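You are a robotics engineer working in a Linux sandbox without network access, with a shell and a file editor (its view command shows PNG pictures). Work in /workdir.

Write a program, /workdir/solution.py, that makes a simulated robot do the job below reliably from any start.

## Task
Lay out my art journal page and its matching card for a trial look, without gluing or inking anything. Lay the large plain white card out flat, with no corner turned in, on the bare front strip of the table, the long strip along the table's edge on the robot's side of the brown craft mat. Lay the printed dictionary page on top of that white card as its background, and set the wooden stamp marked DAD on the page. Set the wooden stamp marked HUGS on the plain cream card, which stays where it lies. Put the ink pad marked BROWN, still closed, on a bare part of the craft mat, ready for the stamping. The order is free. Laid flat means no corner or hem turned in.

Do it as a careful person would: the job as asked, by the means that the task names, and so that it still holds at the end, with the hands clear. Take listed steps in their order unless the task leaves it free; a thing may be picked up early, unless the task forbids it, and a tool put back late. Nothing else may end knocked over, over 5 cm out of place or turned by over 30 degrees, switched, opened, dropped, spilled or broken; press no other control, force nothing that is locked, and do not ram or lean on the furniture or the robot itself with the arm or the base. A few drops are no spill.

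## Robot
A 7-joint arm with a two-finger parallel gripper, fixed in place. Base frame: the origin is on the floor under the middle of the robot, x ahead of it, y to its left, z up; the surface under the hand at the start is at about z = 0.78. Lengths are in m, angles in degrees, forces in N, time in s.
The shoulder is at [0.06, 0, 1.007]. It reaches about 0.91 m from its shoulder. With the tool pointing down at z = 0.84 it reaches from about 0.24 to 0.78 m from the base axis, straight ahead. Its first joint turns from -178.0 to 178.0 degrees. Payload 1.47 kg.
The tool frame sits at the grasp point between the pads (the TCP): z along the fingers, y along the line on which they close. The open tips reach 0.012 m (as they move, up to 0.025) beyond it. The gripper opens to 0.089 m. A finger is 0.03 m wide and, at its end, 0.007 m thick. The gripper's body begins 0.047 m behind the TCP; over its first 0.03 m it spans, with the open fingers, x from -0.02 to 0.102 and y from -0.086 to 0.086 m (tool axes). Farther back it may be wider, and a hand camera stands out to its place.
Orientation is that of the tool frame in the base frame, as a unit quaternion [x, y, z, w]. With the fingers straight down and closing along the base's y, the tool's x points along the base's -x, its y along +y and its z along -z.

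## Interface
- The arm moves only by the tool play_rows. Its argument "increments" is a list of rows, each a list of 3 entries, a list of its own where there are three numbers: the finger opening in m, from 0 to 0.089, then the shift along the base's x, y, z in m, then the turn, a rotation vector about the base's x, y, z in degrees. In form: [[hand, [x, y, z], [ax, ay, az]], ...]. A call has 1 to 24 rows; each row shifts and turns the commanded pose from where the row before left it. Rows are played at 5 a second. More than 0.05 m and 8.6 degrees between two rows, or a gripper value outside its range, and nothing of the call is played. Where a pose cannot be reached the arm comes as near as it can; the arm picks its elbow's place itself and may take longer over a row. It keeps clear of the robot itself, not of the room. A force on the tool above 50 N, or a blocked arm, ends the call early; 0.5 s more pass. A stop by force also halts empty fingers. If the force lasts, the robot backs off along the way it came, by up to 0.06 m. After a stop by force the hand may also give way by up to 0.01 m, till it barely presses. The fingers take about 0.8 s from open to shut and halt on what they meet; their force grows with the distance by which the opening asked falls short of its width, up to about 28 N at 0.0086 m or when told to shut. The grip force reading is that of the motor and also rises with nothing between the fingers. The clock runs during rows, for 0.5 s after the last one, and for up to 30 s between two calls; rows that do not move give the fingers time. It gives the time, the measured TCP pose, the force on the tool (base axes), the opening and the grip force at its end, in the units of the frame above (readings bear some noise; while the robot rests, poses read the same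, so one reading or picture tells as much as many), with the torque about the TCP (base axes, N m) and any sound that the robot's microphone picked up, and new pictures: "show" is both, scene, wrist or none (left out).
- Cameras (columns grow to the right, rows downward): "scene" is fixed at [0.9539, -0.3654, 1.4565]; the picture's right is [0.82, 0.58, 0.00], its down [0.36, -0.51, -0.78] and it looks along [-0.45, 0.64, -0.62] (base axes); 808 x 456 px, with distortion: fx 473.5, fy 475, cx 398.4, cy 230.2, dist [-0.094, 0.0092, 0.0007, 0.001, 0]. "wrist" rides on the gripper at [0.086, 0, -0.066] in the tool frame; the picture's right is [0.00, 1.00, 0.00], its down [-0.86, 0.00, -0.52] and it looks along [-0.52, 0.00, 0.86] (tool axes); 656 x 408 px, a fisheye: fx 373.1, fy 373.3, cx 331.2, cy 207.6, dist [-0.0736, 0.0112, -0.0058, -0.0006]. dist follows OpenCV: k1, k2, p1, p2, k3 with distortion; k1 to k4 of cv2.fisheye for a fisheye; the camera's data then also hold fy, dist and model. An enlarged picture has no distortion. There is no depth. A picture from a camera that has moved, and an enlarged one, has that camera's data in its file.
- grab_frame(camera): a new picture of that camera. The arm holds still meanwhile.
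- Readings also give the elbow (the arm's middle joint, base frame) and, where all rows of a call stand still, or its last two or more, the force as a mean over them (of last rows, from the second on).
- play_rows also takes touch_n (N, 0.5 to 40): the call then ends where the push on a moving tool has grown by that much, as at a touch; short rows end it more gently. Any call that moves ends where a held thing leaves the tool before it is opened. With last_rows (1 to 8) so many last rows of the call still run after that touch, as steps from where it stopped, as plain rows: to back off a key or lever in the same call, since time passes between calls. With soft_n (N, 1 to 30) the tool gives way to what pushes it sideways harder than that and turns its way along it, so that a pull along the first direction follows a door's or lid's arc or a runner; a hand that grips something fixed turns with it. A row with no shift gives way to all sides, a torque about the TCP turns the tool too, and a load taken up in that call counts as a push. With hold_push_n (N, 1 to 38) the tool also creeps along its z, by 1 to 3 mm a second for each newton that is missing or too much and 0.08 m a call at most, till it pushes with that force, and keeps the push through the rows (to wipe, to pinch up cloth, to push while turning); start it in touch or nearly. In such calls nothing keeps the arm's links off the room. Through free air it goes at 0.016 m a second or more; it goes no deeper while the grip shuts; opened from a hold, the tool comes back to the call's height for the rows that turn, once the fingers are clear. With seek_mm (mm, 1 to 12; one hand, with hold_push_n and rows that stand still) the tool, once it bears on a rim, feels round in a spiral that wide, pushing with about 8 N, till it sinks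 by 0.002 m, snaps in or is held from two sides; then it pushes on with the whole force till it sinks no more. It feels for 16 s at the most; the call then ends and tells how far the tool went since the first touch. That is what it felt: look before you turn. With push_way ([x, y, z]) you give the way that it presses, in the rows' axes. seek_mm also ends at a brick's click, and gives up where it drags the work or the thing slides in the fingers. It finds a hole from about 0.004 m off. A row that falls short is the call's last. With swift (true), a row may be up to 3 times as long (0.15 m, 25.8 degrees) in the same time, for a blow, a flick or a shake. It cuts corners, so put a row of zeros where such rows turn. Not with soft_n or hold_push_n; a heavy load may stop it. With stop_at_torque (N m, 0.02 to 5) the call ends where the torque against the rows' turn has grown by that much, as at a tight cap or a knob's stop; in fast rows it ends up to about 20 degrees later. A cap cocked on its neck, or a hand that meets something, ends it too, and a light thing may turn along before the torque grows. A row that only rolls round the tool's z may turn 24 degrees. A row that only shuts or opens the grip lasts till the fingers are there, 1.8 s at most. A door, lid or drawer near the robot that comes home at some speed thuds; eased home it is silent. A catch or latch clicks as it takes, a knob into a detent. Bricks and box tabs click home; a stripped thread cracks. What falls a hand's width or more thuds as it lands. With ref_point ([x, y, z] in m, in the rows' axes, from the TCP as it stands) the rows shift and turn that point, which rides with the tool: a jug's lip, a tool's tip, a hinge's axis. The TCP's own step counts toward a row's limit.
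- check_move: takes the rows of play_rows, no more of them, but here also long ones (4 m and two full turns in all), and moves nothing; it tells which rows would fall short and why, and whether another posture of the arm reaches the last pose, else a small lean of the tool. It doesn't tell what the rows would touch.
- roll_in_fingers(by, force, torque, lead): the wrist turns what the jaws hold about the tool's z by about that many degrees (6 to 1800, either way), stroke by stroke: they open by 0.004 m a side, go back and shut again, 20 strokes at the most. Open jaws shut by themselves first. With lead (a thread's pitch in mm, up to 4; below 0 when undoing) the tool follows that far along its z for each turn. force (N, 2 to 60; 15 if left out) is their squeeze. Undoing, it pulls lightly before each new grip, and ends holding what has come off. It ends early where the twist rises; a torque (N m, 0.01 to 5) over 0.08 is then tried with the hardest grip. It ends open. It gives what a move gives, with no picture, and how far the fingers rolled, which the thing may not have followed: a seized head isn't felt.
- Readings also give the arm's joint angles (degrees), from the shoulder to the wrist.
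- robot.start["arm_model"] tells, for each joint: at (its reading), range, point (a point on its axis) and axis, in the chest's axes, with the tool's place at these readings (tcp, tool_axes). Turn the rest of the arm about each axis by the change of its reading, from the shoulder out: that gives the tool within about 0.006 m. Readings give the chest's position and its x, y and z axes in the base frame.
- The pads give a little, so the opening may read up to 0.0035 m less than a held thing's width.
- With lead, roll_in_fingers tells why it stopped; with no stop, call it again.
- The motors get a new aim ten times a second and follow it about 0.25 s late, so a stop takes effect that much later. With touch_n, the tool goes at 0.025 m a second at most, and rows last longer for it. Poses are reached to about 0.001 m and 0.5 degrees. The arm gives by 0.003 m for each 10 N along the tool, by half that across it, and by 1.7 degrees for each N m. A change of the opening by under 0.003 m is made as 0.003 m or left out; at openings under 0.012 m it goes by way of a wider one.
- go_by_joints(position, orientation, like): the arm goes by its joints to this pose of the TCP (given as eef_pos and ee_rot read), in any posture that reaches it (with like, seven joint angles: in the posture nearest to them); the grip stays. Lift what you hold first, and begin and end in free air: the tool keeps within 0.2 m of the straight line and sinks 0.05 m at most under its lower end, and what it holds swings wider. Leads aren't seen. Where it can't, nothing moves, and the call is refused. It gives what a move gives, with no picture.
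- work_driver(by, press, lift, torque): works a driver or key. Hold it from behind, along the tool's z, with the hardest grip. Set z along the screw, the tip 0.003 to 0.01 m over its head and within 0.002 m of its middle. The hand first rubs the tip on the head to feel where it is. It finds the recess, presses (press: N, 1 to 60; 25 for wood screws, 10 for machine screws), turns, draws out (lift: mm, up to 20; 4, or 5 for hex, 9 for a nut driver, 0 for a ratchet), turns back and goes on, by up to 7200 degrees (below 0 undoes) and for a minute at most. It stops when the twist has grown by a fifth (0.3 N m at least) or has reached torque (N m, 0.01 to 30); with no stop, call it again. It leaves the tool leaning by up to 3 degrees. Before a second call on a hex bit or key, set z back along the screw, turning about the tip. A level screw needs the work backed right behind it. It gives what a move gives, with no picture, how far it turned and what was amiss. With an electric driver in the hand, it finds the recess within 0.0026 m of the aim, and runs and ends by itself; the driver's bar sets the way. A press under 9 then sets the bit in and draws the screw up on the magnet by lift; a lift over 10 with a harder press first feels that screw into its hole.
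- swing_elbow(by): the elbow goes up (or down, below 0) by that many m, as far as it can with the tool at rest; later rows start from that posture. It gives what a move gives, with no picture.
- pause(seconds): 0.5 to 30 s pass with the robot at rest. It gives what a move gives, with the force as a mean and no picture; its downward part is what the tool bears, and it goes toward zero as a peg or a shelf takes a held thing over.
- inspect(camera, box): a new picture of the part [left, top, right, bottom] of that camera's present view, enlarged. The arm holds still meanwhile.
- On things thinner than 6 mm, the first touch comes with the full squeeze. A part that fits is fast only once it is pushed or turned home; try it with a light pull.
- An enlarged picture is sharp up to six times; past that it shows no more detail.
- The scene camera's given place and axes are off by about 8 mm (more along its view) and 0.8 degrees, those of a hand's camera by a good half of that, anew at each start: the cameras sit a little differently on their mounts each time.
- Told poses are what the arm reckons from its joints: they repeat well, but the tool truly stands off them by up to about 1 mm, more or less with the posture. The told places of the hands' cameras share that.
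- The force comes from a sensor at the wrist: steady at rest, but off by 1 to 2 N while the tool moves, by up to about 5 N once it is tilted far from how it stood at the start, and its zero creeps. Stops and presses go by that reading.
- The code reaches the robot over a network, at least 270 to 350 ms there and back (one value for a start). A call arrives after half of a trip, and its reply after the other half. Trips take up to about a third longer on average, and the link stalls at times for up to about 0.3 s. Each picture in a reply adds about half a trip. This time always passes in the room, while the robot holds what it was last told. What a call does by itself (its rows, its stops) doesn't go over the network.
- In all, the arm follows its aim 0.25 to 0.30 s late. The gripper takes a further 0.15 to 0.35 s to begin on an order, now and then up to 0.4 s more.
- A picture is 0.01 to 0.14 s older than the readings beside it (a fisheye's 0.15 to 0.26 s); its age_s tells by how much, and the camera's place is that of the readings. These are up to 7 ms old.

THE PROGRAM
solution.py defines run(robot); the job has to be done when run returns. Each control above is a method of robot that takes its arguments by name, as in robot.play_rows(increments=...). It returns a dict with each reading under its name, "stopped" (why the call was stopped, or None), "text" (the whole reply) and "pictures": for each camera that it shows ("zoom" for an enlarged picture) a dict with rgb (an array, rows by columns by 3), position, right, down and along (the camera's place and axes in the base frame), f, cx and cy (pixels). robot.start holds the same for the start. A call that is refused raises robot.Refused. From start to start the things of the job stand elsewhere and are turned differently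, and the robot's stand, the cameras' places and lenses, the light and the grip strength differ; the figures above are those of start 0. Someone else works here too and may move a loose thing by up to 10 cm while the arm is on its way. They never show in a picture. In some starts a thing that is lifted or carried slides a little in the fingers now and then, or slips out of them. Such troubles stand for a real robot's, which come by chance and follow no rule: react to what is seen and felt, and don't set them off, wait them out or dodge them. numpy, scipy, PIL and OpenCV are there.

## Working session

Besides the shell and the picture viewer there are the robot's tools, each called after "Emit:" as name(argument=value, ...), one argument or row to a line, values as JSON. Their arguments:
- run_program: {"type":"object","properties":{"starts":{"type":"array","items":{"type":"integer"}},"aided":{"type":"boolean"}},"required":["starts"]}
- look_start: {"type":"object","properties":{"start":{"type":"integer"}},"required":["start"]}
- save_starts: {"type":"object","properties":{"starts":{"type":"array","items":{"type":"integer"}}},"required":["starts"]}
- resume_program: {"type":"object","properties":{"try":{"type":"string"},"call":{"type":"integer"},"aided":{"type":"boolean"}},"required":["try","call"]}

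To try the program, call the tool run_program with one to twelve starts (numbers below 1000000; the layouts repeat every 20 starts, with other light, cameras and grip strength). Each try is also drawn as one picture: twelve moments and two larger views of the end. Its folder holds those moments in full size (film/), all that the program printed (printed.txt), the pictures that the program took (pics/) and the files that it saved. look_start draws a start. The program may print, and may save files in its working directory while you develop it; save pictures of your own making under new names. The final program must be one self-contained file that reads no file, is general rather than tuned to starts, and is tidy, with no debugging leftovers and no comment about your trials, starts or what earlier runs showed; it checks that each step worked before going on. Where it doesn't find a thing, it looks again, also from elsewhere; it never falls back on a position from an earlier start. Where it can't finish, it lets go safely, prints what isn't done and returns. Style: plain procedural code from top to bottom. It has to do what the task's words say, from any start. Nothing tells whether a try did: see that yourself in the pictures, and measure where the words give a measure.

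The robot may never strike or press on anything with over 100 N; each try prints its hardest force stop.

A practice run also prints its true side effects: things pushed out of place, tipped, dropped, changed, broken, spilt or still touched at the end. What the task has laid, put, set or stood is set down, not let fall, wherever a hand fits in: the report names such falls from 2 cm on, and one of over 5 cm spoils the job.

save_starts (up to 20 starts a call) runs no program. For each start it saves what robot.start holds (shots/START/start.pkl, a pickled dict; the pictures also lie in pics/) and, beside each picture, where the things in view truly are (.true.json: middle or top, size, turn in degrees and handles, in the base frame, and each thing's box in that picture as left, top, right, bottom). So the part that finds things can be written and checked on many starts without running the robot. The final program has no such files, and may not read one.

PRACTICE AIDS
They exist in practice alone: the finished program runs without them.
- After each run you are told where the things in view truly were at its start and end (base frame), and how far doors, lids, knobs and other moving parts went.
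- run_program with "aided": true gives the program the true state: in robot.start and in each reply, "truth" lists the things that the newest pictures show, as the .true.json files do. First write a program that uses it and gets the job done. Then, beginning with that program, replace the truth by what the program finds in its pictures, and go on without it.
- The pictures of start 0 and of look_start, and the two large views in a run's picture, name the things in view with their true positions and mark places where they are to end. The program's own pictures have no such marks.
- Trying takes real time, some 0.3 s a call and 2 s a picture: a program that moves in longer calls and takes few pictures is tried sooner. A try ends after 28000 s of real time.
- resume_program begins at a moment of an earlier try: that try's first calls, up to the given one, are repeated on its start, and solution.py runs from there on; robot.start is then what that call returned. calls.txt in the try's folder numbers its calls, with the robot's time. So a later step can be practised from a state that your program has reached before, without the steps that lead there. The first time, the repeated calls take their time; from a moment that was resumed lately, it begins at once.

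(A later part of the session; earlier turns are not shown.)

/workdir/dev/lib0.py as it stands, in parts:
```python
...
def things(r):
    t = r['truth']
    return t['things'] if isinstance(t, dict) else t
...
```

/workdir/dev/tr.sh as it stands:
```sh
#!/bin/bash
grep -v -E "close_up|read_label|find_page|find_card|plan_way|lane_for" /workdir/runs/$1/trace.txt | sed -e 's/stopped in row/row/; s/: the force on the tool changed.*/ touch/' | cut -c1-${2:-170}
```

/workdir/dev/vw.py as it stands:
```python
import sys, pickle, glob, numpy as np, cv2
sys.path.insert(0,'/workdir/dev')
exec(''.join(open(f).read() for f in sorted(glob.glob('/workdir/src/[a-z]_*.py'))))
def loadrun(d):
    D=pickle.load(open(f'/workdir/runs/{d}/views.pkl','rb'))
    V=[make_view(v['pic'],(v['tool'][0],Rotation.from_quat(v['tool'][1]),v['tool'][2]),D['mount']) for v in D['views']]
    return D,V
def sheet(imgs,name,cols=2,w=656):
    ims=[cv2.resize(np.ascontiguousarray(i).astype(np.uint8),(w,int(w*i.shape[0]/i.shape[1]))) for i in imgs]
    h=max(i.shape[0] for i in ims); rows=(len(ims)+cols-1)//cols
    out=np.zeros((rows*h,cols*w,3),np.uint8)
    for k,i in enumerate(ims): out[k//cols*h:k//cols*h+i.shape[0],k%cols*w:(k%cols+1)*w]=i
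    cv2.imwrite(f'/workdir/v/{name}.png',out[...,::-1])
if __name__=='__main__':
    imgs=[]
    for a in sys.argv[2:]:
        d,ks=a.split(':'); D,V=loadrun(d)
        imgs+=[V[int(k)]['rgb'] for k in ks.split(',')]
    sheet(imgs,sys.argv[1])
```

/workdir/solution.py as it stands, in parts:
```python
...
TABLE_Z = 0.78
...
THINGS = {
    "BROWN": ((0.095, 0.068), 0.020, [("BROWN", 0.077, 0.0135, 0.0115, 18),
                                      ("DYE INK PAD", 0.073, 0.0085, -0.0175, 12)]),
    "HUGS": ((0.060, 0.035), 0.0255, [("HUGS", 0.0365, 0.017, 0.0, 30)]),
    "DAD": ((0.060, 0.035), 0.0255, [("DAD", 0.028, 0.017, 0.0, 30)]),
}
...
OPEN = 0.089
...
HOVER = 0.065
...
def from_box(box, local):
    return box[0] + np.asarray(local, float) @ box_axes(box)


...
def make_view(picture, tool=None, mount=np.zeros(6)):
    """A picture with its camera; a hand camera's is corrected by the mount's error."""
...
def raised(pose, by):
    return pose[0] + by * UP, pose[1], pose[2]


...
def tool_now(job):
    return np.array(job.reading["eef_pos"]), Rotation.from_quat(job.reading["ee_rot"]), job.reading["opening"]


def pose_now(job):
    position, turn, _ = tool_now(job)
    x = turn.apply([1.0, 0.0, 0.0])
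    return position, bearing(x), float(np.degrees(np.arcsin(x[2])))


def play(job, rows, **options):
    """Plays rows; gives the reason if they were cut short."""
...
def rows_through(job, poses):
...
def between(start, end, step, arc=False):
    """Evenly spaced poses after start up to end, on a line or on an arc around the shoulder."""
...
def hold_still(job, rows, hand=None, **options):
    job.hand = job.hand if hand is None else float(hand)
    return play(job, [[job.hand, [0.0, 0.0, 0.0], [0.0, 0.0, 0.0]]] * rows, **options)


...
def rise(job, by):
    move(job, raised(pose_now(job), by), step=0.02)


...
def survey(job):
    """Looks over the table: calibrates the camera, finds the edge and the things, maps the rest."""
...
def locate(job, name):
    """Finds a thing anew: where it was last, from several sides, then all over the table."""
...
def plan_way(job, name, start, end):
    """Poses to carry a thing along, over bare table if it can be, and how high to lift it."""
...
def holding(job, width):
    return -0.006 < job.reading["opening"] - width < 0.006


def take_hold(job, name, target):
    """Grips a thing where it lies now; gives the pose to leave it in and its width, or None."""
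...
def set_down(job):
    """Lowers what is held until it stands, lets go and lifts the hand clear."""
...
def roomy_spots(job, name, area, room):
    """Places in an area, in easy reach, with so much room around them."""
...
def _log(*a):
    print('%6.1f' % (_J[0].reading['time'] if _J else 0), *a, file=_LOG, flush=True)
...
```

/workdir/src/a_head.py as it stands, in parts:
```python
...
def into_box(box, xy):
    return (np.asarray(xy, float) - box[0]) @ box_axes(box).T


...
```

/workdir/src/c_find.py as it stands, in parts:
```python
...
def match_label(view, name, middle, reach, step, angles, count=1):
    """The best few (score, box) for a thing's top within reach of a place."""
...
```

View /workdir/v/a.png

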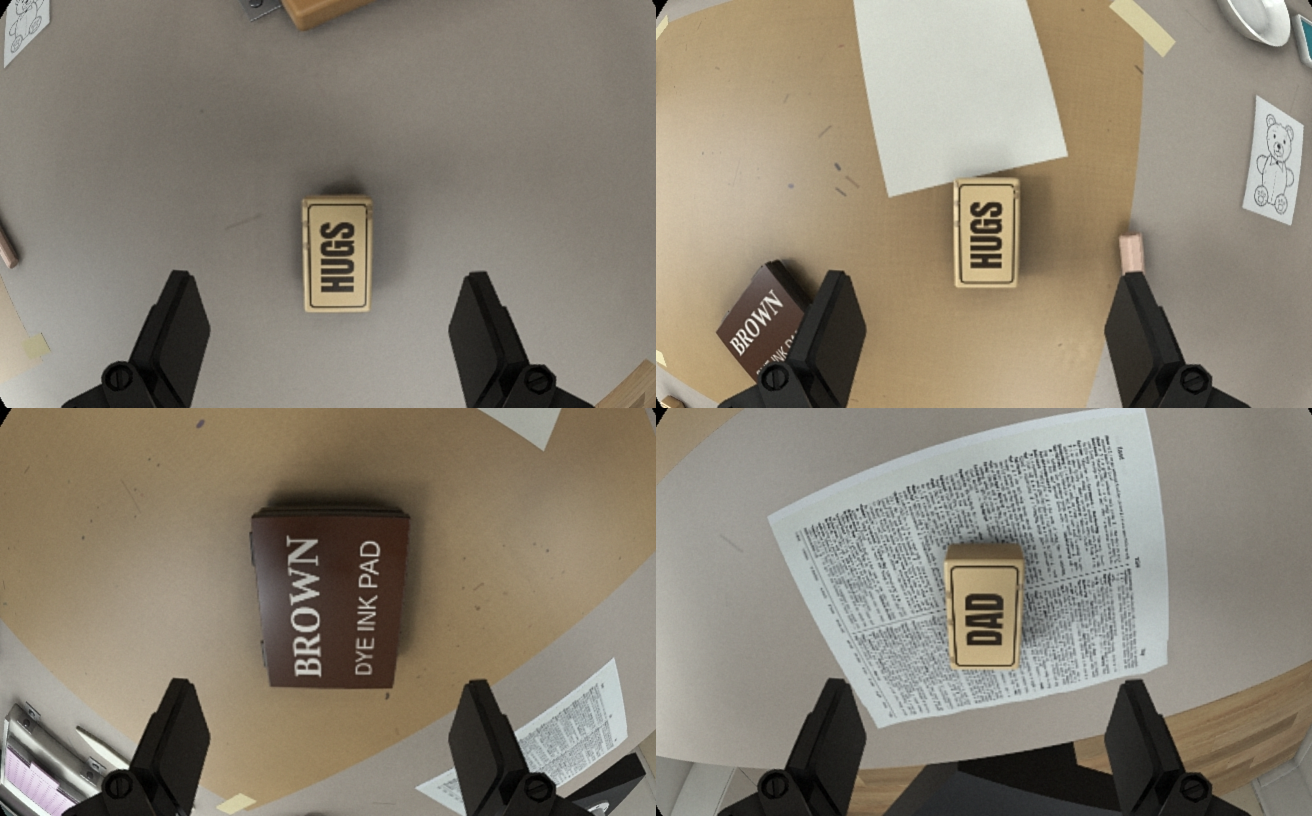

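```bash
cd /workdir
cat > dev/x_slip.py <<'E'


def _tr(job, tag, name):
    r = job.robot.grab_frame(camera='wrist')
    v = make_view(r['pictures']['wrist'], tool_now(job), job.mount)
    _VIEWS.append(dict(pic=v['picture'], tool=(v['tool'][0], v['tool'][1].as_quat(), v['tool'][2]), mount=job.mount, time=job.reading['time'], kind=tag))
    p, R, o = tool_now(job)
    c = [t for t in r['truth'] if t['name'] in ('rubber stamp', 'ink pad')]
    if not c: _log('TRUTH none'); return
    t = min(c, key=lambda t: np.linalg.norm(np.array(t['centre']) - p))
    _log('TRUTH', len(_VIEWS)-1, tag, name, 'intool', np.round(R.inv().apply(np.array(t['centre']) - p)*1000, 1), 'h %.1f' % ((t['centre'][2]-TABLE_Z)*1000), 'o', o, 'g', job.reading['grip_force'], 'F', job.reading['ft_force'], {k: x for k, x in t.items() if k not in ('name', 'centre', 'size', 'box')})

def _run(robot):
    job = SimpleNamespace(robot=robot, reading=robot.start, hand=OPEN, held=None, mount=np.zeros(6),
                          mat=None, edge=None, clutter=[], things={}, page=None, card=None, cream=None, goal=None)
    survey(job)
    for k in range(6):
        name = ['HUGS', 'DAD', 'BROWN'][k % 3]
        spots = roomy_spots(job, name, (from_box(job.mat, [0, -0.31]), job.mat[1], (0.9, 0.12)), 0.09)
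        target = spots[np.argmin(abs(np.linalg.norm(spots - job.things[name][0], axis=1) - 0.45))]
        held = take_hold(job, name, target) or take_hold(job, name, target)
        leave, width = held
        _tr(job, 'grip', name)
        start = pose_now(job)
        poses, lift = plan_way(job, name, start, leave); lift = 0.042
        play(job, rows_through(job, between(start, raised(start, lift), 0.008)))
        _tr(job, 'lift', name)
        poses = [raised(p, lift) for p in poses]
        for i in range(0, len(poses), 8):
            s = play(job, rows_through(job, poses[i:i+8]))
            _tr(job, 'way', name)
        if holding(job, width): set_down(job)
        else: rise(job, HOVER)
        hold_still(job, 2, hand=OPEN)
        _tr(job, 'left', name)
        job.things[name] = (pose_now(job)[0][:2], 0, THINGS[name][0])
        try: locate(job, name)
        except Failed: return
E
cat solution.py dev/x_slip.py > s.tmp; mv s.tmp solution.py
```

```text
(no output)
```

Emit:
run_program(
  starts=[0,5,6,8,9,11],
  aided=true,
)

```text
start 0: the program ran to its end; ended at 276 s after 173 calls; force stops 0; side effects: none; picture: runs/008_start0/film.png
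truly, at the start (base frame, m): white journal card middle [0.545, 0.559, 0.781], its own corners [[0.423, 0.541, 0.781], [0.518, 0.438, 0.781], [0.667, 0.576, 0.781], [0.573, 0.679, 0.781]], 100% lying open; table front strip top [0.361, 0.29, 0.78], turned -45.0 degrees; dictionary page middle [0.64, 0.502, 0.781], its own corners [[0.518, 0.469, 0.781], [0.641, 0.375, 0.783], [0.761, 0.536, 0.783], [0.639, 0.629, 0.781]], 100% lying open; rubber stamp middle [0.304, 0.487, 0.793], turned 47.0 degrees; rubber stamp middle [0.8, 0.036, 0.793], turned 18.0 degrees; cream card panel middle [0.694, 0.468, 0.781], its own corners [[0.616, 0.407, 0.781], [0.722, 0.374, 0.781], [0.771, 0.528, 0.781], [0.665, 0.562, 0.781]], 100% lying open; ink pad middle [0.56, 0.098, 0.788], turned -27.0 degrees; craft mat top [0.58, 0.552, 0.78], turned -45.0 degrees; brown ink pad lid middle [0.56, 0.098, 0.798], turned to -0.0 degrees (shut 0.0, open 105.0)
truly, at the end (base frame, m): white journal card middle [0.545, 0.559, 0.781], its own corners [[0.423, 0.541, 0.781], [0.518, 0.438, 0.781], [0.667, 0.576, 0.781], [0.573, 0.679, 0.781]], 100% lying open; table front strip top [0.361, 0.29, 0.78], turned -45.0 degrees; dictionary page middle [0.64, 0.502, 0.781], its own corners [[0.518, 0.469, 0.781], [0.641, 0.375, 0.783], [0.761, 0.536, 0.783], [0.639, 0.629, 0.781]], 100% lying open; rubber stamp middle [0.382, 0.354, 0.793], turned 33.0 degrees; rubber stamp middle [0.159, 0.543, 0.793], turned 96.0 degrees; cream card panel middle [0.694, 0.468, 0.781], its own corners [[0.616, 0.407, 0.781], [0.722, 0.374, 0.781], [0.771, 0.528, 0.781], [0.665, 0.562, 0.781]], 100% lying open; ink pad middle [0.54, 0.085, 0.788], turned -35.0 degrees; craft mat top [0.58, 0.552, 0.78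], turned -45.0 degrees; brown ink pad lid middle [0.54, 0.085, 0.798], turned to 0.0 degrees (shut 0.0, open 105.0); marker middle [0.731, 0.348, 0.787], turned -28.0 degrees
truly, parts that move: brown ink pad lid turns from 0 (shut) to 105 (open) degrees: -0 at the start, -0 to 0.4 on the way, 0 at the end; screw handle turns from 0 (shut) to 360 (open) degrees: 0 at the start, 0 to 0 on the way, 0 at the end; press crank turns from 0 (shut) to 360 (open) degrees: -0 at the start, -0 to -0 on the way, -0 at the end; press platen slides from 0 (shut) to 41 (open) mm: 0 at the start, 0 to 0 on the way, 0 at the end; embossing folder turns from 0 (shut) to 97 (open) degrees: -0 at the start, -0 to -0 on the way, -0 at the end; press carriage slides from 0 (shut) to 265 (open) mm: -0 at the start, -0 to -0 on the way, -0 at the end; press roller turns from 0 (shut) to 360 (open) degrees: -0 at the start, -0 to -0 on the way, -0 at the end; blue ink pad lid turns from 0 (shut) to 105 (open) degrees: -0 at the start, -0 to -0 on the way, -0 at the end

start 5: the program crashed; ended at 144 s after 84 calls; force stops 0; side effects: none; picture: runs/008_start5/film.png
truly, at the start (base frame, m): white journal card middle [0.439, 0.594, 0.781], its own corners [[0.317, 0.577, 0.781], [0.412, 0.474, 0.781], [0.561, 0.611, 0.781], [0.467, 0.714, 0.781]], 100% lying open; table front strip top [0.254, 0.325, 0.78], turned -45.0 degrees; dictionary page middle [0.534, 0.537, 0.781], its own corners [[0.412, 0.504, 0.781], [0.535, 0.41, 0.783], [0.655, 0.571, 0.783], [0.533, 0.664, 0.781]], 100% lying open; rubber stamp middle [0.094, 0.514, 0.793], turned 166.0 degrees; rubber stamp middle [0.767, 0.278, 0.793], turned 25.0 degrees; cream card panel middle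 [0.588, 0.503, 0.781], its own corners [[0.51, 0.442, 0.781], [0.616, 0.409, 0.781], [0.665, 0.563, 0.781], [0.559, 0.597, 0.781]], 100% lying open; ink pad middle [0.497, 0.032, 0.788], turned -143.0 degrees; craft mat top [0.474, 0.587, 0.78], turned -45.0 degrees; burnisher middle [0.221, 0.723, 0.783], turned 42.0 degrees
truly, at the end (base frame, m): white journal card middle [0.439, 0.594, 0.781], its own corners [[0.317, 0.577, 0.781], [0.412, 0.474, 0.781], [0.561, 0.611, 0.781], [0.467, 0.714, 0.781]], 100% lying open; table front strip top [0.254, 0.325, 0.78], turned -45.0 degrees; dictionary page middle [0.534, 0.537, 0.781], its own corners [[0.412, 0.504, 0.781], [0.535, 0.41, 0.783], [0.655, 0.571, 0.783], [0.533, 0.664, 0.781]], 100% lying open; rubber stamp middle [0.417, 0.193, 0.793], turned 103.0 degrees; rubber stamp middle [0.319, 0.347, 0.793], turned 54.0 degrees; cream card panel middle [0.588, 0.503, 0.781], its own corners [[0.51, 0.442, 0.781], [0.616, 0.409, 0.781], [0.665, 0.563, 0.781], [0.559, 0.597, 0.781]], 100% lying open; ink pad middle [0.497, 0.032, 0.788], turned -143.0 degrees; craft mat top [0.474, 0.587, 0.78], turned -45.0 degrees; brown ink pad lid middle [0.497, 0.032, 0.798], turned to -0.0 degrees (shut 0.0, open 105.0)
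truly, parts that move: screw handle turns from 0 (shut) to 360 (open) degrees: 0 at the start, 0 to 0 on the way, 0 at the end; brown ink pad lid turns from 0 (shut) to 105 (open) degrees: -0 at the start, -0 to -0 on the way, -0 at the end; press crank turns from 0 (shut) to 360 (open) degrees: -0 at the start, -0 to -0 on the way, -0 at the end; press platen slides from 0 (shut) to 41 (open) mm: 0 at the start, 0 to 0 on the way, 0 at the end; embossing folder turns from 0 (shut) to 97 (open) degrees: -0 at the start, -0 to -0 on the way, -0 at the end; press carriage slides from 0 (shut) to 265 (open) mm: -0 at the start, -0 to -0 on the way, -0 at the end
Traceback (most recent call last):
  File "solution.py", line 1234, in run
    try: _run(robot)
         ~~~~^^^^^^^
  File "solution.py", line 1259, in _run
    leave, width = held
    ^^^^^^^^^^^^
TypeError: cannot unpack non-iterable NoneType object

start 6: the program crashed; ended at 180 s after 109 calls; force stops 0; side effects: none; picture: runs/008_start6/film.png
truly, at the start (base frame, m): white journal card middle [0.404, 0.558, 0.781], its own corners [[0.282, 0.541, 0.781], [0.376, 0.438, 0.781], [0.526, 0.575, 0.781], [0.432, 0.678, 0.781]], 100% lying open; table front strip top [0.219, 0.29, 0.78], turned -45.0 degrees; dictionary page middle [0.499, 0.502, 0.781], its own corners [[0.376, 0.468, 0.781], [0.5, 0.375, 0.783], [0.62, 0.536, 0.783], [0.498, 0.628, 0.781]], 100% lying open; rubber stamp middle [0.015, 0.555, 0.793], turned 72.0 degrees; rubber stamp middle [0.67, 0.088, 0.793], turned 37.0 degrees; cream card panel middle [0.553, 0.467, 0.781], its own corners [[0.475, 0.407, 0.781], [0.581, 0.373, 0.781], [0.63, 0.528, 0.781], [0.524, 0.561, 0.781]], 100% lying open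; ink pad middle [0.332, 0.088, 0.788], turned -36.0 degrees; craft mat top [0.438, 0.552, 0.78], turned -45.0 degrees; brown ink pad lid middle [0.332, 0.088, 0.798], turned to -0.0 degrees (shut 0.0, open 105.0); marker middle [0.589, 0.348, 0.787], turned -28.0 degrees; marker cap middle [0.617, 0.401, 0.787], turned -28.0 degrees
truly, at the end (base frame, m): white journal card middle [0.404, 0.558, 0.781], its own corners [[0.282, 0.541, 0.781], [0.376, 0.438, 0.781], [0.526, 0.575, 0.781], [0.432, 0.678, 0.781]], 100% lying open; table front strip top [0.219, 0.29, 0.78], turned -45.0 degrees; dictionary page middle [0.499, 0.502, 0.781], its own corners [[0.376, 0.468, 0.781], [0.5, 0.375, 0.783], [0.62, 0.536, 0.783], [0.498, 0.628, 0.781]], 100% lying open; rubber stamp middle [0.23, 0.255, 0.793], turned 26.0 degrees; rubber stamp middle [0.224, 0.54, 0.793], turned 127.0 degrees; cream card panel middle [0.553, 0.467, 0.781], its own corners [[0.475, 0.407, 0.781], [0.581, 0.373, 0.781], [0.63, 0.528, 0.781], [0.524, 0.561, 0.781]], 100% lying open; ink pad middle [0.116, 0.481, 0.788], turned 38.0 degrees; craft mat top [0.438, 0.552, 0.78], turned -45.0 degrees; brown ink pad lid middle [0.116, 0.481, 0.798], turned to 0.0 degrees (shut 0.0, open 105.0); burnisher middle [0.186, 0.688, 0.783], turned 42.0 degrees; glue stick cap middle [0.325, 0.827, 0.863], turned -45.0 degrees; glue stick middle [0.325, 0.827, 0.823], turned -45.0 degrees
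truly, parts that move: brown ink pad lid turns from 0 (shut) to 105 (open) degrees: -0 at the start, -0 to -0 on the way, 0 at the end; screw handle turns from 0 (shut) to 360 (open) degrees: 0 at the start, 0 to 0 on the way, 0 at the end; press crank turns from 0 (shut) to 360 (open) degrees: -0 at the start, -0 to -0 on the way, -0 at the end; press platen slides from 0 (shut) to 41 (open) mm: 0 at the start, 0 to 0 on the way, 0 at the end; press carriage slides from 0 (shut) to 265 (open) mm: -0 at the start, -0 to -0 on the way, -0 at the end
Traceback (most recent call last):
  File "solution.py", line 1234, in run
    try: _run(robot)
         ~~~~^^^^^^^
  File "solution.py", line 1267, in _run
    s = play(job, rows_through(job, poses[i:i+8]))
  File "solution.py", line 1219, in w
    r = fn(*a, **k)
  File "solution.py", line 552, in play
    job.reading = job.robot.play_rows(increments=rows[first:first + 24], **options)
                  ~~~~~~~~~~~~~~~~~~~^^^^^^^^^^^^^^^^^^^^^^^^^^^^^^^^^^^^^^^^^^^^^^
Refused: row 1 steps farther than a row can; nothing moved

start 8: the program ran to its end; ended at 289 s after 182 calls; force stops 0; side effects: none; picture: runs/008_start8/film.png
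truly, at the start (base frame, m): white journal card middle [0.475, 0.558, 0.781], its own corners [[0.353, 0.541, 0.781], [0.447, 0.438, 0.781], [0.597, 0.575, 0.781], [0.502, 0.678, 0.781]], 100% lying open; table front strip top [0.29, 0.29, 0.78], turned -45.0 degrees; dictionary page middle [0.569, 0.502, 0.781], its own corners [[0.447, 0.468, 0.781], [0.571, 0.375, 0.783], [0.691, 0.536, 0.783], [0.569, 0.628, 0.781]], 100% lying open; rubber stamp middle [0.034, 0.498, 0.793], turned 42.0 degrees; rubber stamp middle [0.745, 0.281, 0.793], turned -60.0 degrees; cream card panel middle [0.623, 0.467, 0.781], its own corners [[0.546, 0.407, 0.781], [0.652, 0.373, 0.781], [0.701, 0.528, 0.781], [0.595, 0.561, 0.781]], 100% lying open; ink pad middle [0.411, 0.243, 0.788], turned -2.0 degrees; craft mat top [0.509, 0.552, 0.78], turned -45.0 degrees; brown ink pad lid middle [0.411, 0.243, 0.798], turned to -0.0 degrees (shut 0.0, open 105.0)
truly, at the end (base frame, m): white journal card middle [0.475, 0.558, 0.781], its own corners [[0.353, 0.541, 0.781], [0.447, 0.438, 0.781], [0.597, 0.575, 0.781], [0.502, 0.678, 0.781]], 100% lying open; table front strip top [0.29, 0.29, 0.78], turned -45.0 degrees; dictionary page middle [0.569, 0.502, 0.781], its own corners [[0.447, 0.468, 0.781], [0.571, 0.375, 0.783], [0.691, 0.536, 0.783], [0.569, 0.628, 0.781]], 100% lying open; rubber stamp middle [0.199, 0.496, 0.793], turned 30.0 degrees; rubber stamp middle [0.553, 0.0, 0.793], turned -90.0 degrees; cream card panel middle [0.623, 0.467, 0.781], its own corners [[0.546, 0.407, 0.781], [0.652, 0.373, 0.781], [0.701, 0.528, 0.781], [0.595, 0.561, 0.781]], 100% lying open; ink pad middle [0.23, 0.355, 0.788], turned 20.0 degrees; craft mat top [0.509, 0.552, 0.78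], turned -45.0 degrees; brown ink pad lid middle [0.23, 0.355, 0.798], turned to -0.0 degrees (shut 0.0, open 105.0); marker middle [0.66, 0.348, 0.787], turned -28.0 degrees; marker cap middle [0.688, 0.401, 0.787], turned -28.0 degrees
truly, parts that move: brown ink pad lid turns from 0 (shut) to 105 (open) degrees: -0 at the start, -0 to 0.1 on the way, -0 at the end; screw handle turns from 0 (shut) to 360 (open) degrees: 0 at the start, 0 to 0 on the way, 0 at the end; press crank turns from 0 (shut) to 360 (open) degrees: -0 at the start, -0 to -0 on the way, -0 at the end; embossing folder turns from 0 (shut) to 97 (open) degrees: -0 at the start, -0 to -0 on the way, -0 at the end; press carriage slides from 0 (shut) to 265 (open) mm: -0 at the start, -0 to -0 on the way, -0 at the end

start 9: the program ran to its end; ended at 309 s after 183 calls; force stops 0; side effects: none; picture: runs/008_start9/film.png
truly, at the start (base frame, m): white journal card middle [0.475, 0.559, 0.781], its own corners [[0.353, 0.541, 0.781], [0.447, 0.438, 0.781], [0.597, 0.576, 0.781], [0.502, 0.679, 0.781]], 100% lying open; table front strip top [0.29, 0.29, 0.78], turned -45.0 degrees; dictionary page middle [0.569, 0.502, 0.781], its own corners [[0.447, 0.469, 0.781], [0.571, 0.375, 0.783], [0.691, 0.536, 0.783], [0.569, 0.629, 0.781]], 100% lying open; rubber stamp middle [0.213, 0.456, 0.793], turned 135.0 degrees; rubber stamp middle [0.694, 0.196, 0.793], turned 133.0 degrees; cream card panel middle [0.623, 0.468, 0.781], its own corners [[0.546, 0.407, 0.781], [0.652, 0.374, 0.781], [0.701, 0.528, 0.781], [0.595, 0.562, 0.781]], 100% lying open; ink pad middle [0.456, 0.069, 0.788], turned 30.0 degrees; craft mat top [0.509, 0.552, 0.78], turned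 -45.0 degrees; brown ink pad lid middle [0.456, 0.069, 0.798], turned to -0.0 degrees (shut 0.0, open 105.0)
truly, at the end (base frame, m): white journal card middle [0.475, 0.559, 0.781], its own corners [[0.353, 0.541, 0.781], [0.447, 0.438, 0.781], [0.597, 0.576, 0.781], [0.502, 0.679, 0.781]], 100% lying open; table front strip top [0.29, 0.29, 0.78], turned -45.0 degrees; dictionary page middle [0.569, 0.502, 0.781], its own corners [[0.447, 0.469, 0.781], [0.571, 0.375, 0.783], [0.691, 0.536, 0.783], [0.569, 0.629, 0.781]], 100% lying open; rubber stamp middle [0.256, 0.297, 0.793], turned 116.0 degrees; rubber stamp middle [-0.001, 0.663, 0.793], turned -145.0 degrees; cream card panel middle [0.623, 0.468, 0.781], its own corners [[0.546, 0.407, 0.781], [0.652, 0.374, 0.781], [0.701, 0.528, 0.781], [0.595, 0.562, 0.781]], 100% lying open; ink pad middle [0.469, 0.085, 0.788], turned 26.0 degrees; craft mat top [0.509, 0.552, 0.78], turned -45.0 degrees; brown ink pad lid middle [0.469, 0.085, 0.798], turned to -0.0 degrees (shut 0.0, open 105.0); marker middle [0.66, 0.348, 0.787], turned -28.0 degrees
truly, parts that move: brown ink pad lid turns from 0 (shut) to 105 (open) degrees: -0 at the start, -0 to -0 on the way, -0 at the end; screw handle turns from 0 (shut) to 360 (open) degrees: 0 at the start, 0 to 0 on the way, 0 at the end; press crank turns from 0 (shut) to 360 (open) degrees: -0 at the start, -0 to -0 on the way, -0 at the end; press platen slides from 0 (shut) to 41 (open) mm: 0 at the start, 0 to 0 on the way, 0 at the end; embossing folder turns from 0 (shut) to 97 (open) degrees: -0 at the start, -0 to -0 on the way, -0 at the end; press carriage slides from 0 (shut) to 265 (open) mm: -0 at the start, -0 to -0 on the way, -0 at the end

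start 11: the program ran to its end; ended at 289 s after 174 calls; force stops 0; side effects: none; picture: runs/008_start11/film.png
truly, at the start (base frame, m): white journal card middle [0.475, 0.559, 0.781], its own corners [[0.353, 0.541, 0.781], [0.447, 0.438, 0.781], [0.597, 0.576, 0.781], [0.502, 0.679, 0.781]], 100% lying open; table front strip top [0.29, 0.29, 0.78], turned -45.0 degrees; dictionary page middle [0.569, 0.502, 0.781], its own corners [[0.447, 0.469, 0.781], [0.571, 0.375, 0.783], [0.691, 0.536, 0.783], [0.569, 0.629, 0.781]], 100% lying open; rubber stamp middle [0.154, 0.543, 0.793], turned -68.0 degrees; rubber stamp middle [0.686, 0.218, 0.793], turned 86.0 degrees; cream card panel middle [0.623, 0.468, 0.781], its own corners [[0.546, 0.407, 0.781], [0.652, 0.374, 0.781], [0.701, 0.528, 0.781], [0.595, 0.562, 0.781]], 100% lying open; ink pad middle [0.643, -0.081, 0.788], turned 93.0 degrees; craft mat top [0.509, 0.552, 0.78], turned -45.0 degrees; burnisher middle [0.256, 0.688, 0.783], turned 42.0 degrees
truly, at the end (base frame, m): white journal card middle [0.475, 0.559, 0.781], its own corners [[0.353, 0.541, 0.781], [0.447, 0.438, 0.781], [0.597, 0.576, 0.781], [0.502, 0.679, 0.781]], 100% lying open; table front strip top [0.29, 0.29, 0.78], turned -45.0 degrees; dictionary page middle [0.569, 0.502, 0.781], its own corners [[0.447, 0.469, 0.781], [0.571, 0.375, 0.783], [0.691, 0.536, 0.783], [0.569, 0.629, 0.781]], 100% lying open; rubber stamp middle [0.157, 0.538, 0.793], turned -71.0 degrees; rubber stamp middle [0.622, 0.072, 0.793], turned 67.0 degrees; cream card panel middle [0.623, 0.468, 0.781], its own corners [[0.546, 0.407, 0.781], [0.652, 0.374, 0.781], [0.701, 0.528, 0.781], [0.595, 0.562, 0.781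]], 100% lying open; ink pad middle [0.03, 0.553, 0.788], turned -162.0 degrees; craft mat top [0.509, 0.552, 0.78], turned -45.0 degrees; brown ink pad lid middle [0.03, 0.553, 0.798], turned to -0.0 degrees (shut 0.0, open 105.0); burnisher middle [0.256, 0.688, 0.783], turned 42.0 degrees; press crank middle [-0.001, 0.876, 0.891], turned to -0.0 degrees (shut 0.0, open 360.0); embossing folder middle [0.189, 0.865, 0.819], turned to -0.0 degrees (shut 0.0, open 97.0)
truly, parts that move: screw handle turns from 0 (shut) to 360 (open) degrees: 0 at the start, 0 to 0 on the way, 0 at the end; brown ink pad lid turns from 0 (shut) to 105 (open) degrees: -0 at the start, -0 to -0 on the way, -0 at the end; press crank turns from 0 (shut) to 360 (open) degrees: -0 at the start, -0 to -0 on the way, -0 at the end; embossing folder turns from 0 (shut) to 97 (open) degrees: -0 at the start, -0 to -0 on the way, -0 at the end; press carriage slides from 0 (shut) to 265 (open) mm: -0 at the start, -0 to -0 on the way, -0 at the end; press platen slides from 0 (shut) to 41 (open) mm: 0 at the start, 0 to 0 on the way, 0 at the end
```

```bash
cd /workdir; grep -h TRUTH runs/008_start0/trace.txt | head -2 | cut -c1-400; for s in 0 5 6 8 9 11; do echo == $s; grep -E "TRUTH" runs/008_start$s/trace.txt | python3 -c "
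import sys,re
last=None
for l in sys.stdin:
    m=re.search(r'TRUTH (\d+) (\w+) (\w+) intool \[(.*?)\] h (\S+) o (\S+)',l)
    if not m: print(l.strip()); continue
    k,tag,name,p,h,o=m.groups(); p=[float(x) for x in p.split()]
    if tag=='grip': print(); print(name,k,p,end=' '); last=p
    elif tag!='left' and max(abs(a-b) for a,b in zip(p,last))>1.5: print('| %s %s'%(tag,k),p,'h',h,'o',o,end=' '); last=p
"; echo; done; dev/tr.sh 008_start5 | tail -22; dev/tr.sh 008_start6 | tail -8
```

```text
  47.7 TRUTH 12 grip HUGS intool [-0.7  0.4 21.1] h 13.0 o 0.0352 g 28.4 F [-0.1, -0.3, 0.1] {'yaw': 19.0, 'tilt': 0, 'foot_top_z': [0.78, 0.806]}
  50.4 TRUTH 13 lift HUGS intool [-0.7  0.1 21.5] h 55.0 o 0.0352 g 28.0 F [-0.2, -0.1, -0.6] {'yaw': 19.0, 'tilt': 0, 'foot_top_z': [0.822, 0.848]}
== 0

HUGS 12 [-0.7, 0.4, 21.1] | way 14 [1.1, 0.0, 20.7] h 55.0 o 0.0352 | way 15 [-1.4, -0.2, 25.8] h 51.0 o 0.0348 | way 16 [-2.5, -0.1, 27.8] h 48.0 o 0.0348 
DAD 21 [0.7, 0.2, 17.5] 
BROWN 29 [1.6, 0.4, 15.0] | way 32 [2.9, -0.3, 13.2] h 51.0 o 0.068 | way 33 [2.4, -0.3, 19.6] h 46.0 o 0.068 
HUGS 39 [0.5, 0.1, 17.8] | way 43 [-44.1, 4.0, 59.3] h 13.0 o 0.0224 | way 44 [-82.3, 6.8, 59.1] h 13.0 o 0.0224 
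DAD 49 [-0.7, -0.1, 17.2] | way 52 [-0.3, 0.0, 21.2] h 52.0 o 0.0348 
BROWN 59 [1.2, 0.5, 15.1] 
== 5

HUGS 15 [-2.2, 0.3, 21.9] 
DAD 24 [0.5, -0.4, 17.1] 
== 6

HUGS 12 [-1.8, -1.0, 22.1] | way 16 [-47.5, 37.9, 46.5] h 13.0 o 0.0228 
DAD 21 [1.6, -0.4, 17.1] | way 25 [1.1, 1.4, 17.7] h 54.0 o 0.0353 
BROWN 30 [1.0, 0.9, 14.4] 
HUGS 40 [0.8, -1.5, 16.8] | way 43 [0.2, -1.1, 19.5] h 53.0 o 0.0347 | way 44 [-49.9, -0.5, 59.7] h 13.0 o 0.0231 
== 8

HUGS 15 [-1.8, 2.0, 18.4] 
DAD 24 [0.3, 1.0, 16.3] | way 26 [0.4, 0.9, 30.7] h 41.0 o 0.0348 
BROWN 37 [0.8, 0.3, 14.8] 
HUGS 46 [2.0, 0.1, 17.1] 
DAD 56 [0.4, 0.2, 17.8] 
BROWN 65 [0.2, 0.8, 14.3] | way 68 [-42.2, -32.2, 56.3] h 8.0 o 0.056 | way 69 [-206.0, -54.4, 57.4] h 8.0 o 0.056 
== 9

HUGS 13 [-1.6, -0.9, 17.6] 
DAD 22 [1.8, 0.7, 17.9] 
BROWN 35 [0.5, -0.4, 14.2] 
HUGS 44 [0.4, -0.3, 16.6] 
DAD 53 [1.7, 0.4, 17.4] 
BROWN 62 [1.6, 0.1, 15.3] 
== 11

HUGS 14 [0.6, -0.0, 16.7] 
DAD 23 [-0.9, -0.3, 17.7] 
BROWN 32 [-0.0, 0.2, 15.3] 
HUGS 42 [-0.8, -0.3, 17.0] 
DAD 52 [0.1, -0.4, 17.6] 
BROWN 61 [0.0, 0.8, 15.8] 
  93.9 TRUTH 24 grip DAD intool [ 0.5 -0.4 17.1] h 13.0 o 0.0348 g 28.1 F [0.2, -0.1, 0.7] {'yaw': 166.0, 'tilt': 0, 'foot_top_z': [0.78, 0.806]}
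  96.7 TRUTH 25 lift DAD intool [ 0.8 -0.3 17.5] h 55.0 o 0.0348 g 27.8 F [0.2, 0.1, -0.3] {'yaw': 166.0, 'tilt': 0, 'foot_top_z': [0.822, 0.848]}
  99.8 TRUTH 26 way DAD intool [ 0.9 -0.6 17.6] h 54.0 o 0.0348 g 28.4 F [0.1, 0.1, -0.6] {'yaw': 147.0, 'tilt': 0, 'foot_top_z': [0.821, 0.847]}
 103.0 TRUTH 27 way DAD intool [ 1.4 -0.1 16.8] h 55.0 o 0.0348 g 27.8 F [0.1, 0.2, -0.3] {'yaw': 127.0, 'tilt': 0, 'foot_top_z': [0.822, 0.848]}
 106.1 TRUTH 28 way DAD intool [ 1.5  0.1 17.1] h 55.0 o 0.0348 g 27.9 F [0.0, 0.0, -0.4] {'yaw': 106.0, 'tilt': 0, 'foot_top_z': [0.822, 0.848]}
 107.9 TRUTH 29 way DAD intool [ 1.6  0.2 16.7] h 55.0 o 0.0348 g 27.9 F [0.1, 0.1, -0.3] {'yaw': 103.0, 'tilt': 0, 'foot_top_z': [0.822, 0.848]}
 111.5     play 10 {'touch_n': 4.0} P(0.2397 -0.3201 h0.0449 y58 t0) F [0.3, 0.1, -0.2] T [0.0, 0.04, 0.0] o 0.0348 
 115.3     play 16 {'touch_n': 2.5} P(0.2397 -0.3199 h0.0302 y58 t0) F [-0.1, 0.2, 0.4] T [-0.01, 0.0, -0.01] o 0.0348 row 14 touch
 120.5 set_down  -> None 
 122.2 TRUTH 30 left DAD intool [ 1.3 -0.7 82.2] h 13.0 o 0.0888 g 0.0 F [0.0, 0.1, -0.1] {'yaw': 103.0, 'tilt': 0, 'foot_top_z': [0.78, 0.805]}
 126.8     snapshot 31 P(0.2246 -0.3726 h0.2459 y-17 t22) q [28.7, -43.1, -0.6, 150.8, -0.4, 50.2, 0.5]
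 126.8 locate  DAD -> B(0.2396 -0.3202 a147.9) 
 126.8 plan_grip  BROWN (-0.0400 -0.3600) -> [P(0.4119 -0.3815 h0.0227 y-7 t0) P(-0.0400 -0.3600 h0.0227 y55 t0) 0.068] 
 131.2     snapshot 33 P(0.4120 -0.3822 h0.0875 y-7 t-0) q [23.6, 2.0, -20.2, 132.4, 0.8, 46.0, -35.2]
 134.9     snapshot 34 P(0.3755 -0.4224 h0.2474 y-41 t22) q [15.3, -36.6, -10.2, 146.5, -9.5, 47.5, 7.4]
 134.9 locate  BROWN -> B(0.4098 -0.3773 a-97.1) 
 134.9 take_hold  BROWN (-0.0400 -0.3600) -> None o 0.0888
 134.9 plan_grip  BROWN (-0.0400 -0.3600) -> [P(0.4098 -0.3773 h0.0227 y-7 t0) P(-0.0400 -0.3600 h0.0227 y55 t0) 0.068] 
 139.0     snapshot 36 P(0.4100 -0.3770 h0.0870 y-7 t-0) q [25.3, 2.6, -21.3, 131.8, 1.2, 46.1, -34.6]
 142.9     snapshot 37 P(0.3741 -0.4193 h0.2474 y-41 t22) q [16.4, -36.2, -10.8, 146.1, -9.6, 47.8, 7.4]
 142.9 locate  BROWN -> B(0.4100 -0.3775 a-97.1) 
 142.9 take_hold  BROWN (-0.0400 -0.3600) -> None o 0.0888
 164.7     play 8 {'touch_n': 7.0} P(0.1682 -0.3013 h0.0299 y48 t0) F [-0.5, 0.2, -0.2] T [-0.03, -0.08, 0.01] o 0.0888 
 168.2 take_hold  HUGS (-0.3000 -0.3600) -> [P(-0.3000 -0.3600 h0.0301 y115 t0) 0.035] o 0.0353
 168.2 TRUTH 40 grip HUGS intool [ 0.8 -1.5 16.8] h 13.0 o 0.0353 g 22.4 F [-0.4, 0.1, -0.4] {'yaw': 93.0, 'tilt': 0, 'foot_top_z': [0.78, 0.806]}
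 171.2 TRUTH 41 lift HUGS intool [ 0.8 -0.8 17. ] h 55.0 o 0.0353 g 23.2 F [-0.3, 0.0, -0.9] {'yaw': 93.0, 'tilt': 1, 'foot_top_z': [0.822, 0.848]}
 174.2 TRUTH 42 way HUGS intool [ 0.8 -0.9 17.2] h 54.0 o 0.0353 g 22.7 F [-0.6, 0.2, -0.7] {'yaw': 110.0, 'tilt': 0, 'foot_top_z': [0.821, 0.847]}
 177.2 TRUTH 43 way HUGS intool [ 0.2 -1.1 19.5] h 53.0 o 0.0347 g 23.0 F [-0.4, 0.0, -0.4] {'yaw': 126.0, 'tilt': 1, 'foot_top_z': [0.82, 0.846]}
 179.5     play 8 {} P(-0.1944 -0.1629 h0.0727 y92 t-0) F [-0.3, 0.0, -0.2] T [0.0, -0.05, 0.02] o 0.0231 row 6: the held thing left the tool; the commanded pose is now t
 179.5 TRUTH 44 way HUGS intool [-49.9  -0.5  59.7] h 13.0 o 0.0231 g 0.2 F [-0.3, 0.0, -0.2] {'yaw': 127.0, 'tilt': 0, 'foot_top_z': [0.78, 0.806]}
```

```bash
cd /workdir; grep -h TRUTH runs/008_start*/trace.txt | grep -o "'tilt': [0-9.]*" | sort | uniq -c; python3 dev/vw.py a 008_start5:33,34 008_start8:26,68 ; cat > dev/t3.py <<'E'
from vw import *
D,V=loadrun('008_start5'); mat=D['mat']
def sc(view,word,mid,reach=0.025):
    _, box = match_label(view, word, mid, reach, 0.0015, np.arange(0, 360, 6))[0]
    return match_label(view, word, box[0], 0.006, 0.0005, box[1] + np.arange(-6, 6.1, 1))[0]
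for k in (33,34,35,36):
    s,b=sc(V[k],'BROWN',from_box(mat,[0.41,-0.3775])); print(k,s,into_box(mat,b[0])*1000,b[1]-mat[1])
E
cd dev; python3 t3.py
```

```text
    159 'tilt': 0
     27 'tilt': 1
      3 'tilt': 2
33 0.5386074185371399 [ 409.91288949 -377.49278676] 262.9473867040442
34 0.8074736595153809 [ 409.67840478 -376.45351014] 262.9473867040442
35 0.765592098236084 [ 410.  -377.5] 262.9473867040442
36 0.5352374911308289 [ 409.41667258 -377.4313964 ] 262.9473867040442
```

View /workdir/v/a.png

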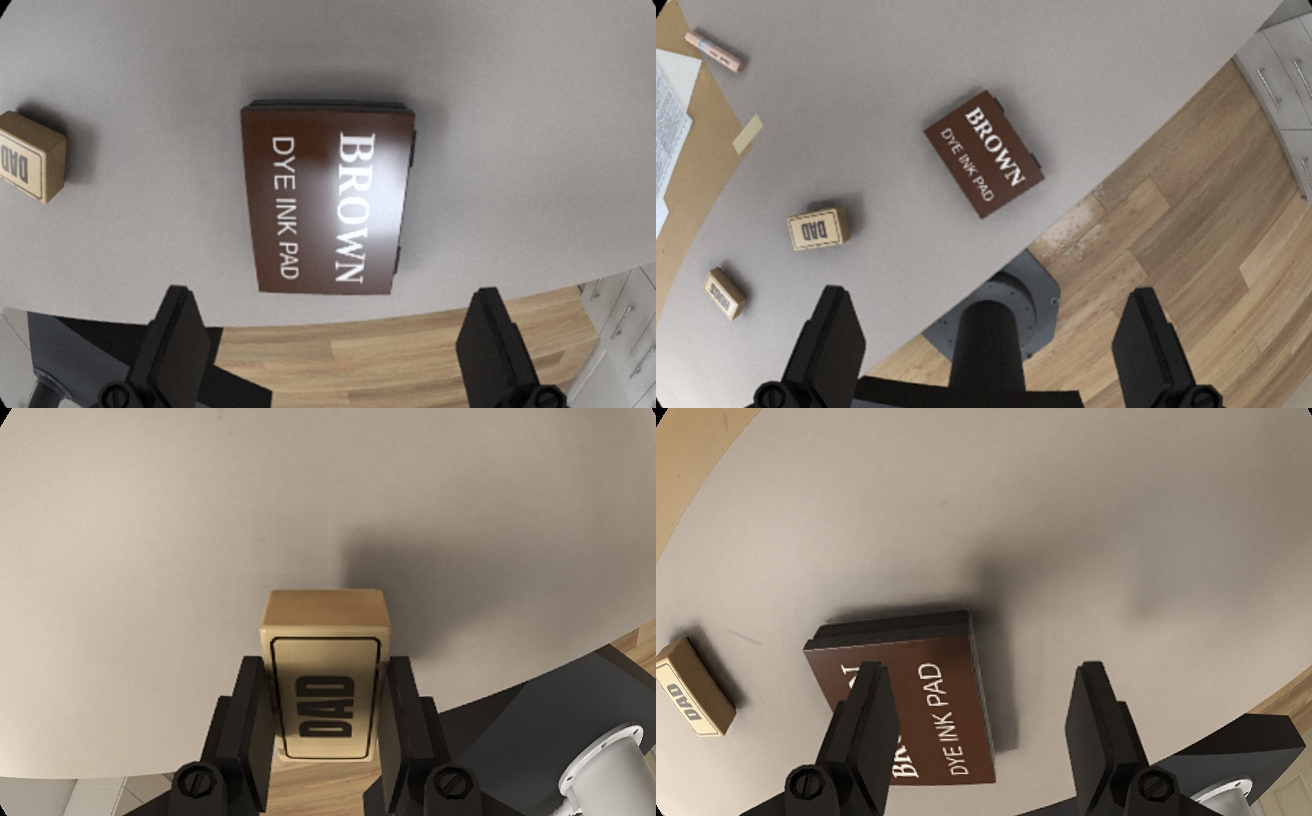

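```bash
cd /workdir; sed -n '/^  4[0-9]\./,/^  6[5-9]\./p' runs/007_start3/trace.txt | cut -c1-160 | head -24; grep -h -B12 "take_hold.*-> None" runs/008_start{0,6,8,9,11}/trace.txt | grep -E "take_hold|play|locate|read_label" | cut -c1-160
```

```text
  42.2     snapshot 16 P(0.0234 -0.3855 h0.3257 y-0 t22) q [58.6, -39.0, -10.0, 134.9, -9.4, 61.9, 7.9]
  42.2     close_up 17 P(0.0234 -0.3855 h0.3257 y-0 t22) q [58.6, -39.0, -10.0, 134.9, -9.4, 61.9, 7.9]
  42.2 read_label view BROWN (0.2152 -0.3801) 0.012 -> B(0.2151 -0.3820 a-71.9) 
  42.2     close_up 18 P(0.0234 -0.3855 h0.3257 y-0 t22) q [58.6, -39.0, -10.0, 134.9, -9.4, 61.9, 7.9]
  42.2 read_label view DAD (0.2416 -0.4175) 0.012 -> None 
  42.2 lane_for_sheets  -> B(0.0316 -0.1702 a0.0) 
  42.2 plan_grip  BROWN (0.2800 -0.3802) -> [P(0.2151 -0.3820 h0.0227 y18 t0) P(0.2800 -0.3802 h0.0227 y11 t0) 0.068] 
  48.0     snapshot 19 P(0.2145 -0.3819 h0.0881 y18 t-0) q [59.0, -1.1, -41.2, 135.6, -1.3, 45.2, -44.5]
  48.0 read_label view BROWN (0.2151 -0.3820) 0.025 -> B(0.2146 -0.3806 a-71.9) 
  52.2     play 8 {'touch_n': 7.0} P(0.2145 -0.3799 h0.0231 y18 t0) F [0.2, -0.2, 2.5] T [-0.04, -0.13, 0.0] o 0.0887 
  62.9     snapshot 20 P(0.1903 -0.4295 h0.2461 y-27 t22) q [41.0, -41.1, -19.5, 147.6, -19.6, 51.1, 15.4]
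  62.9     close_up 21 P(0.1903 -0.4295 h0.2461 y-27 t22) q [41.0, -41.1, -19.5, 147.6, -19.6, 51.1, 15.4]
  62.9 read_label view BROWN (0.3095 -0.3716) 0.012 -> B(0.3102 -0.3732 a-77.9) 
  62.9 locate  BROWN -> B(0.3102 -0.3732 a-77.9) 
  62.9 take_hold  BROWN (0.2800 -0.3802) -> None o 0.0887
  62.9 carry  BROWN (0.2800 -0.3802)  -> None 
  68.4     snapshot 22 P(0.0243 -0.0620 h0.2765 y0 t22) q [58.1, 28.5, -19.1, 72.9, 11.7, 58.1, -6.4]
 115.0 read_label view DAD (0.2602 -0.3579) 0.012 -> B(0.2599 -0.3596 a16.9) 
 115.0 locate  DAD -> B(0.2599 -0.3596 a16.9) 
 118.8 read_label view BROWN (0.1435 -0.2842) 0.025 -> B(0.1148 -0.2951 a43.9) 
 123.6     play 8 {'touch_n': 7.0} P(0.1146 -0.2942 h0.0311 y-46 t0) F [-0.6, -0.5, 1.9] T [0.07, 0.0, 0.03] o 0.0892 stopped in row 8: the force on the tool ch
 128.3 read_label view BROWN (0.0851 -0.2992) 0.012 -> B(0.0848 -0.2999 a43.9) 
 128.3 locate  BROWN -> B(0.0848 -0.2999 a43.9) 
 128.3 take_hold  BROWN (-0.3000 -0.3600) -> None o 0.0888
 123.5 read_label view DAD (0.4011 -0.2585) 0.012 -> B(0.4004 -0.2595 a113.0) 
 123.5 locate  DAD -> B(0.4004 -0.2595 a113.0) 
 127.3 read_label view BROWN (0.3001 -0.3733) 0.025 -> B(0.3030 -0.3797 a75.0) 
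 131.8     play 8 {'touch_n': 7.0} P(0.3028 -0.3791 h0.0315 y-15 t-0) F [-0.6, -0.3, 1.1] T [0.02, 0.0, 0.04] o 0.0888 stopped in row 8: the force on the tool c
 136.2 read_label view BROWN (0.2435 -0.3352) 0.012 -> B(0.2442 -0.3356 a75.0) 
 136.2 locate  BROWN -> B(0.2442 -0.3356 a75.0) 
 136.2 take_hold  BROWN (-0.1400 -0.2800) -> None o 0.0888
```

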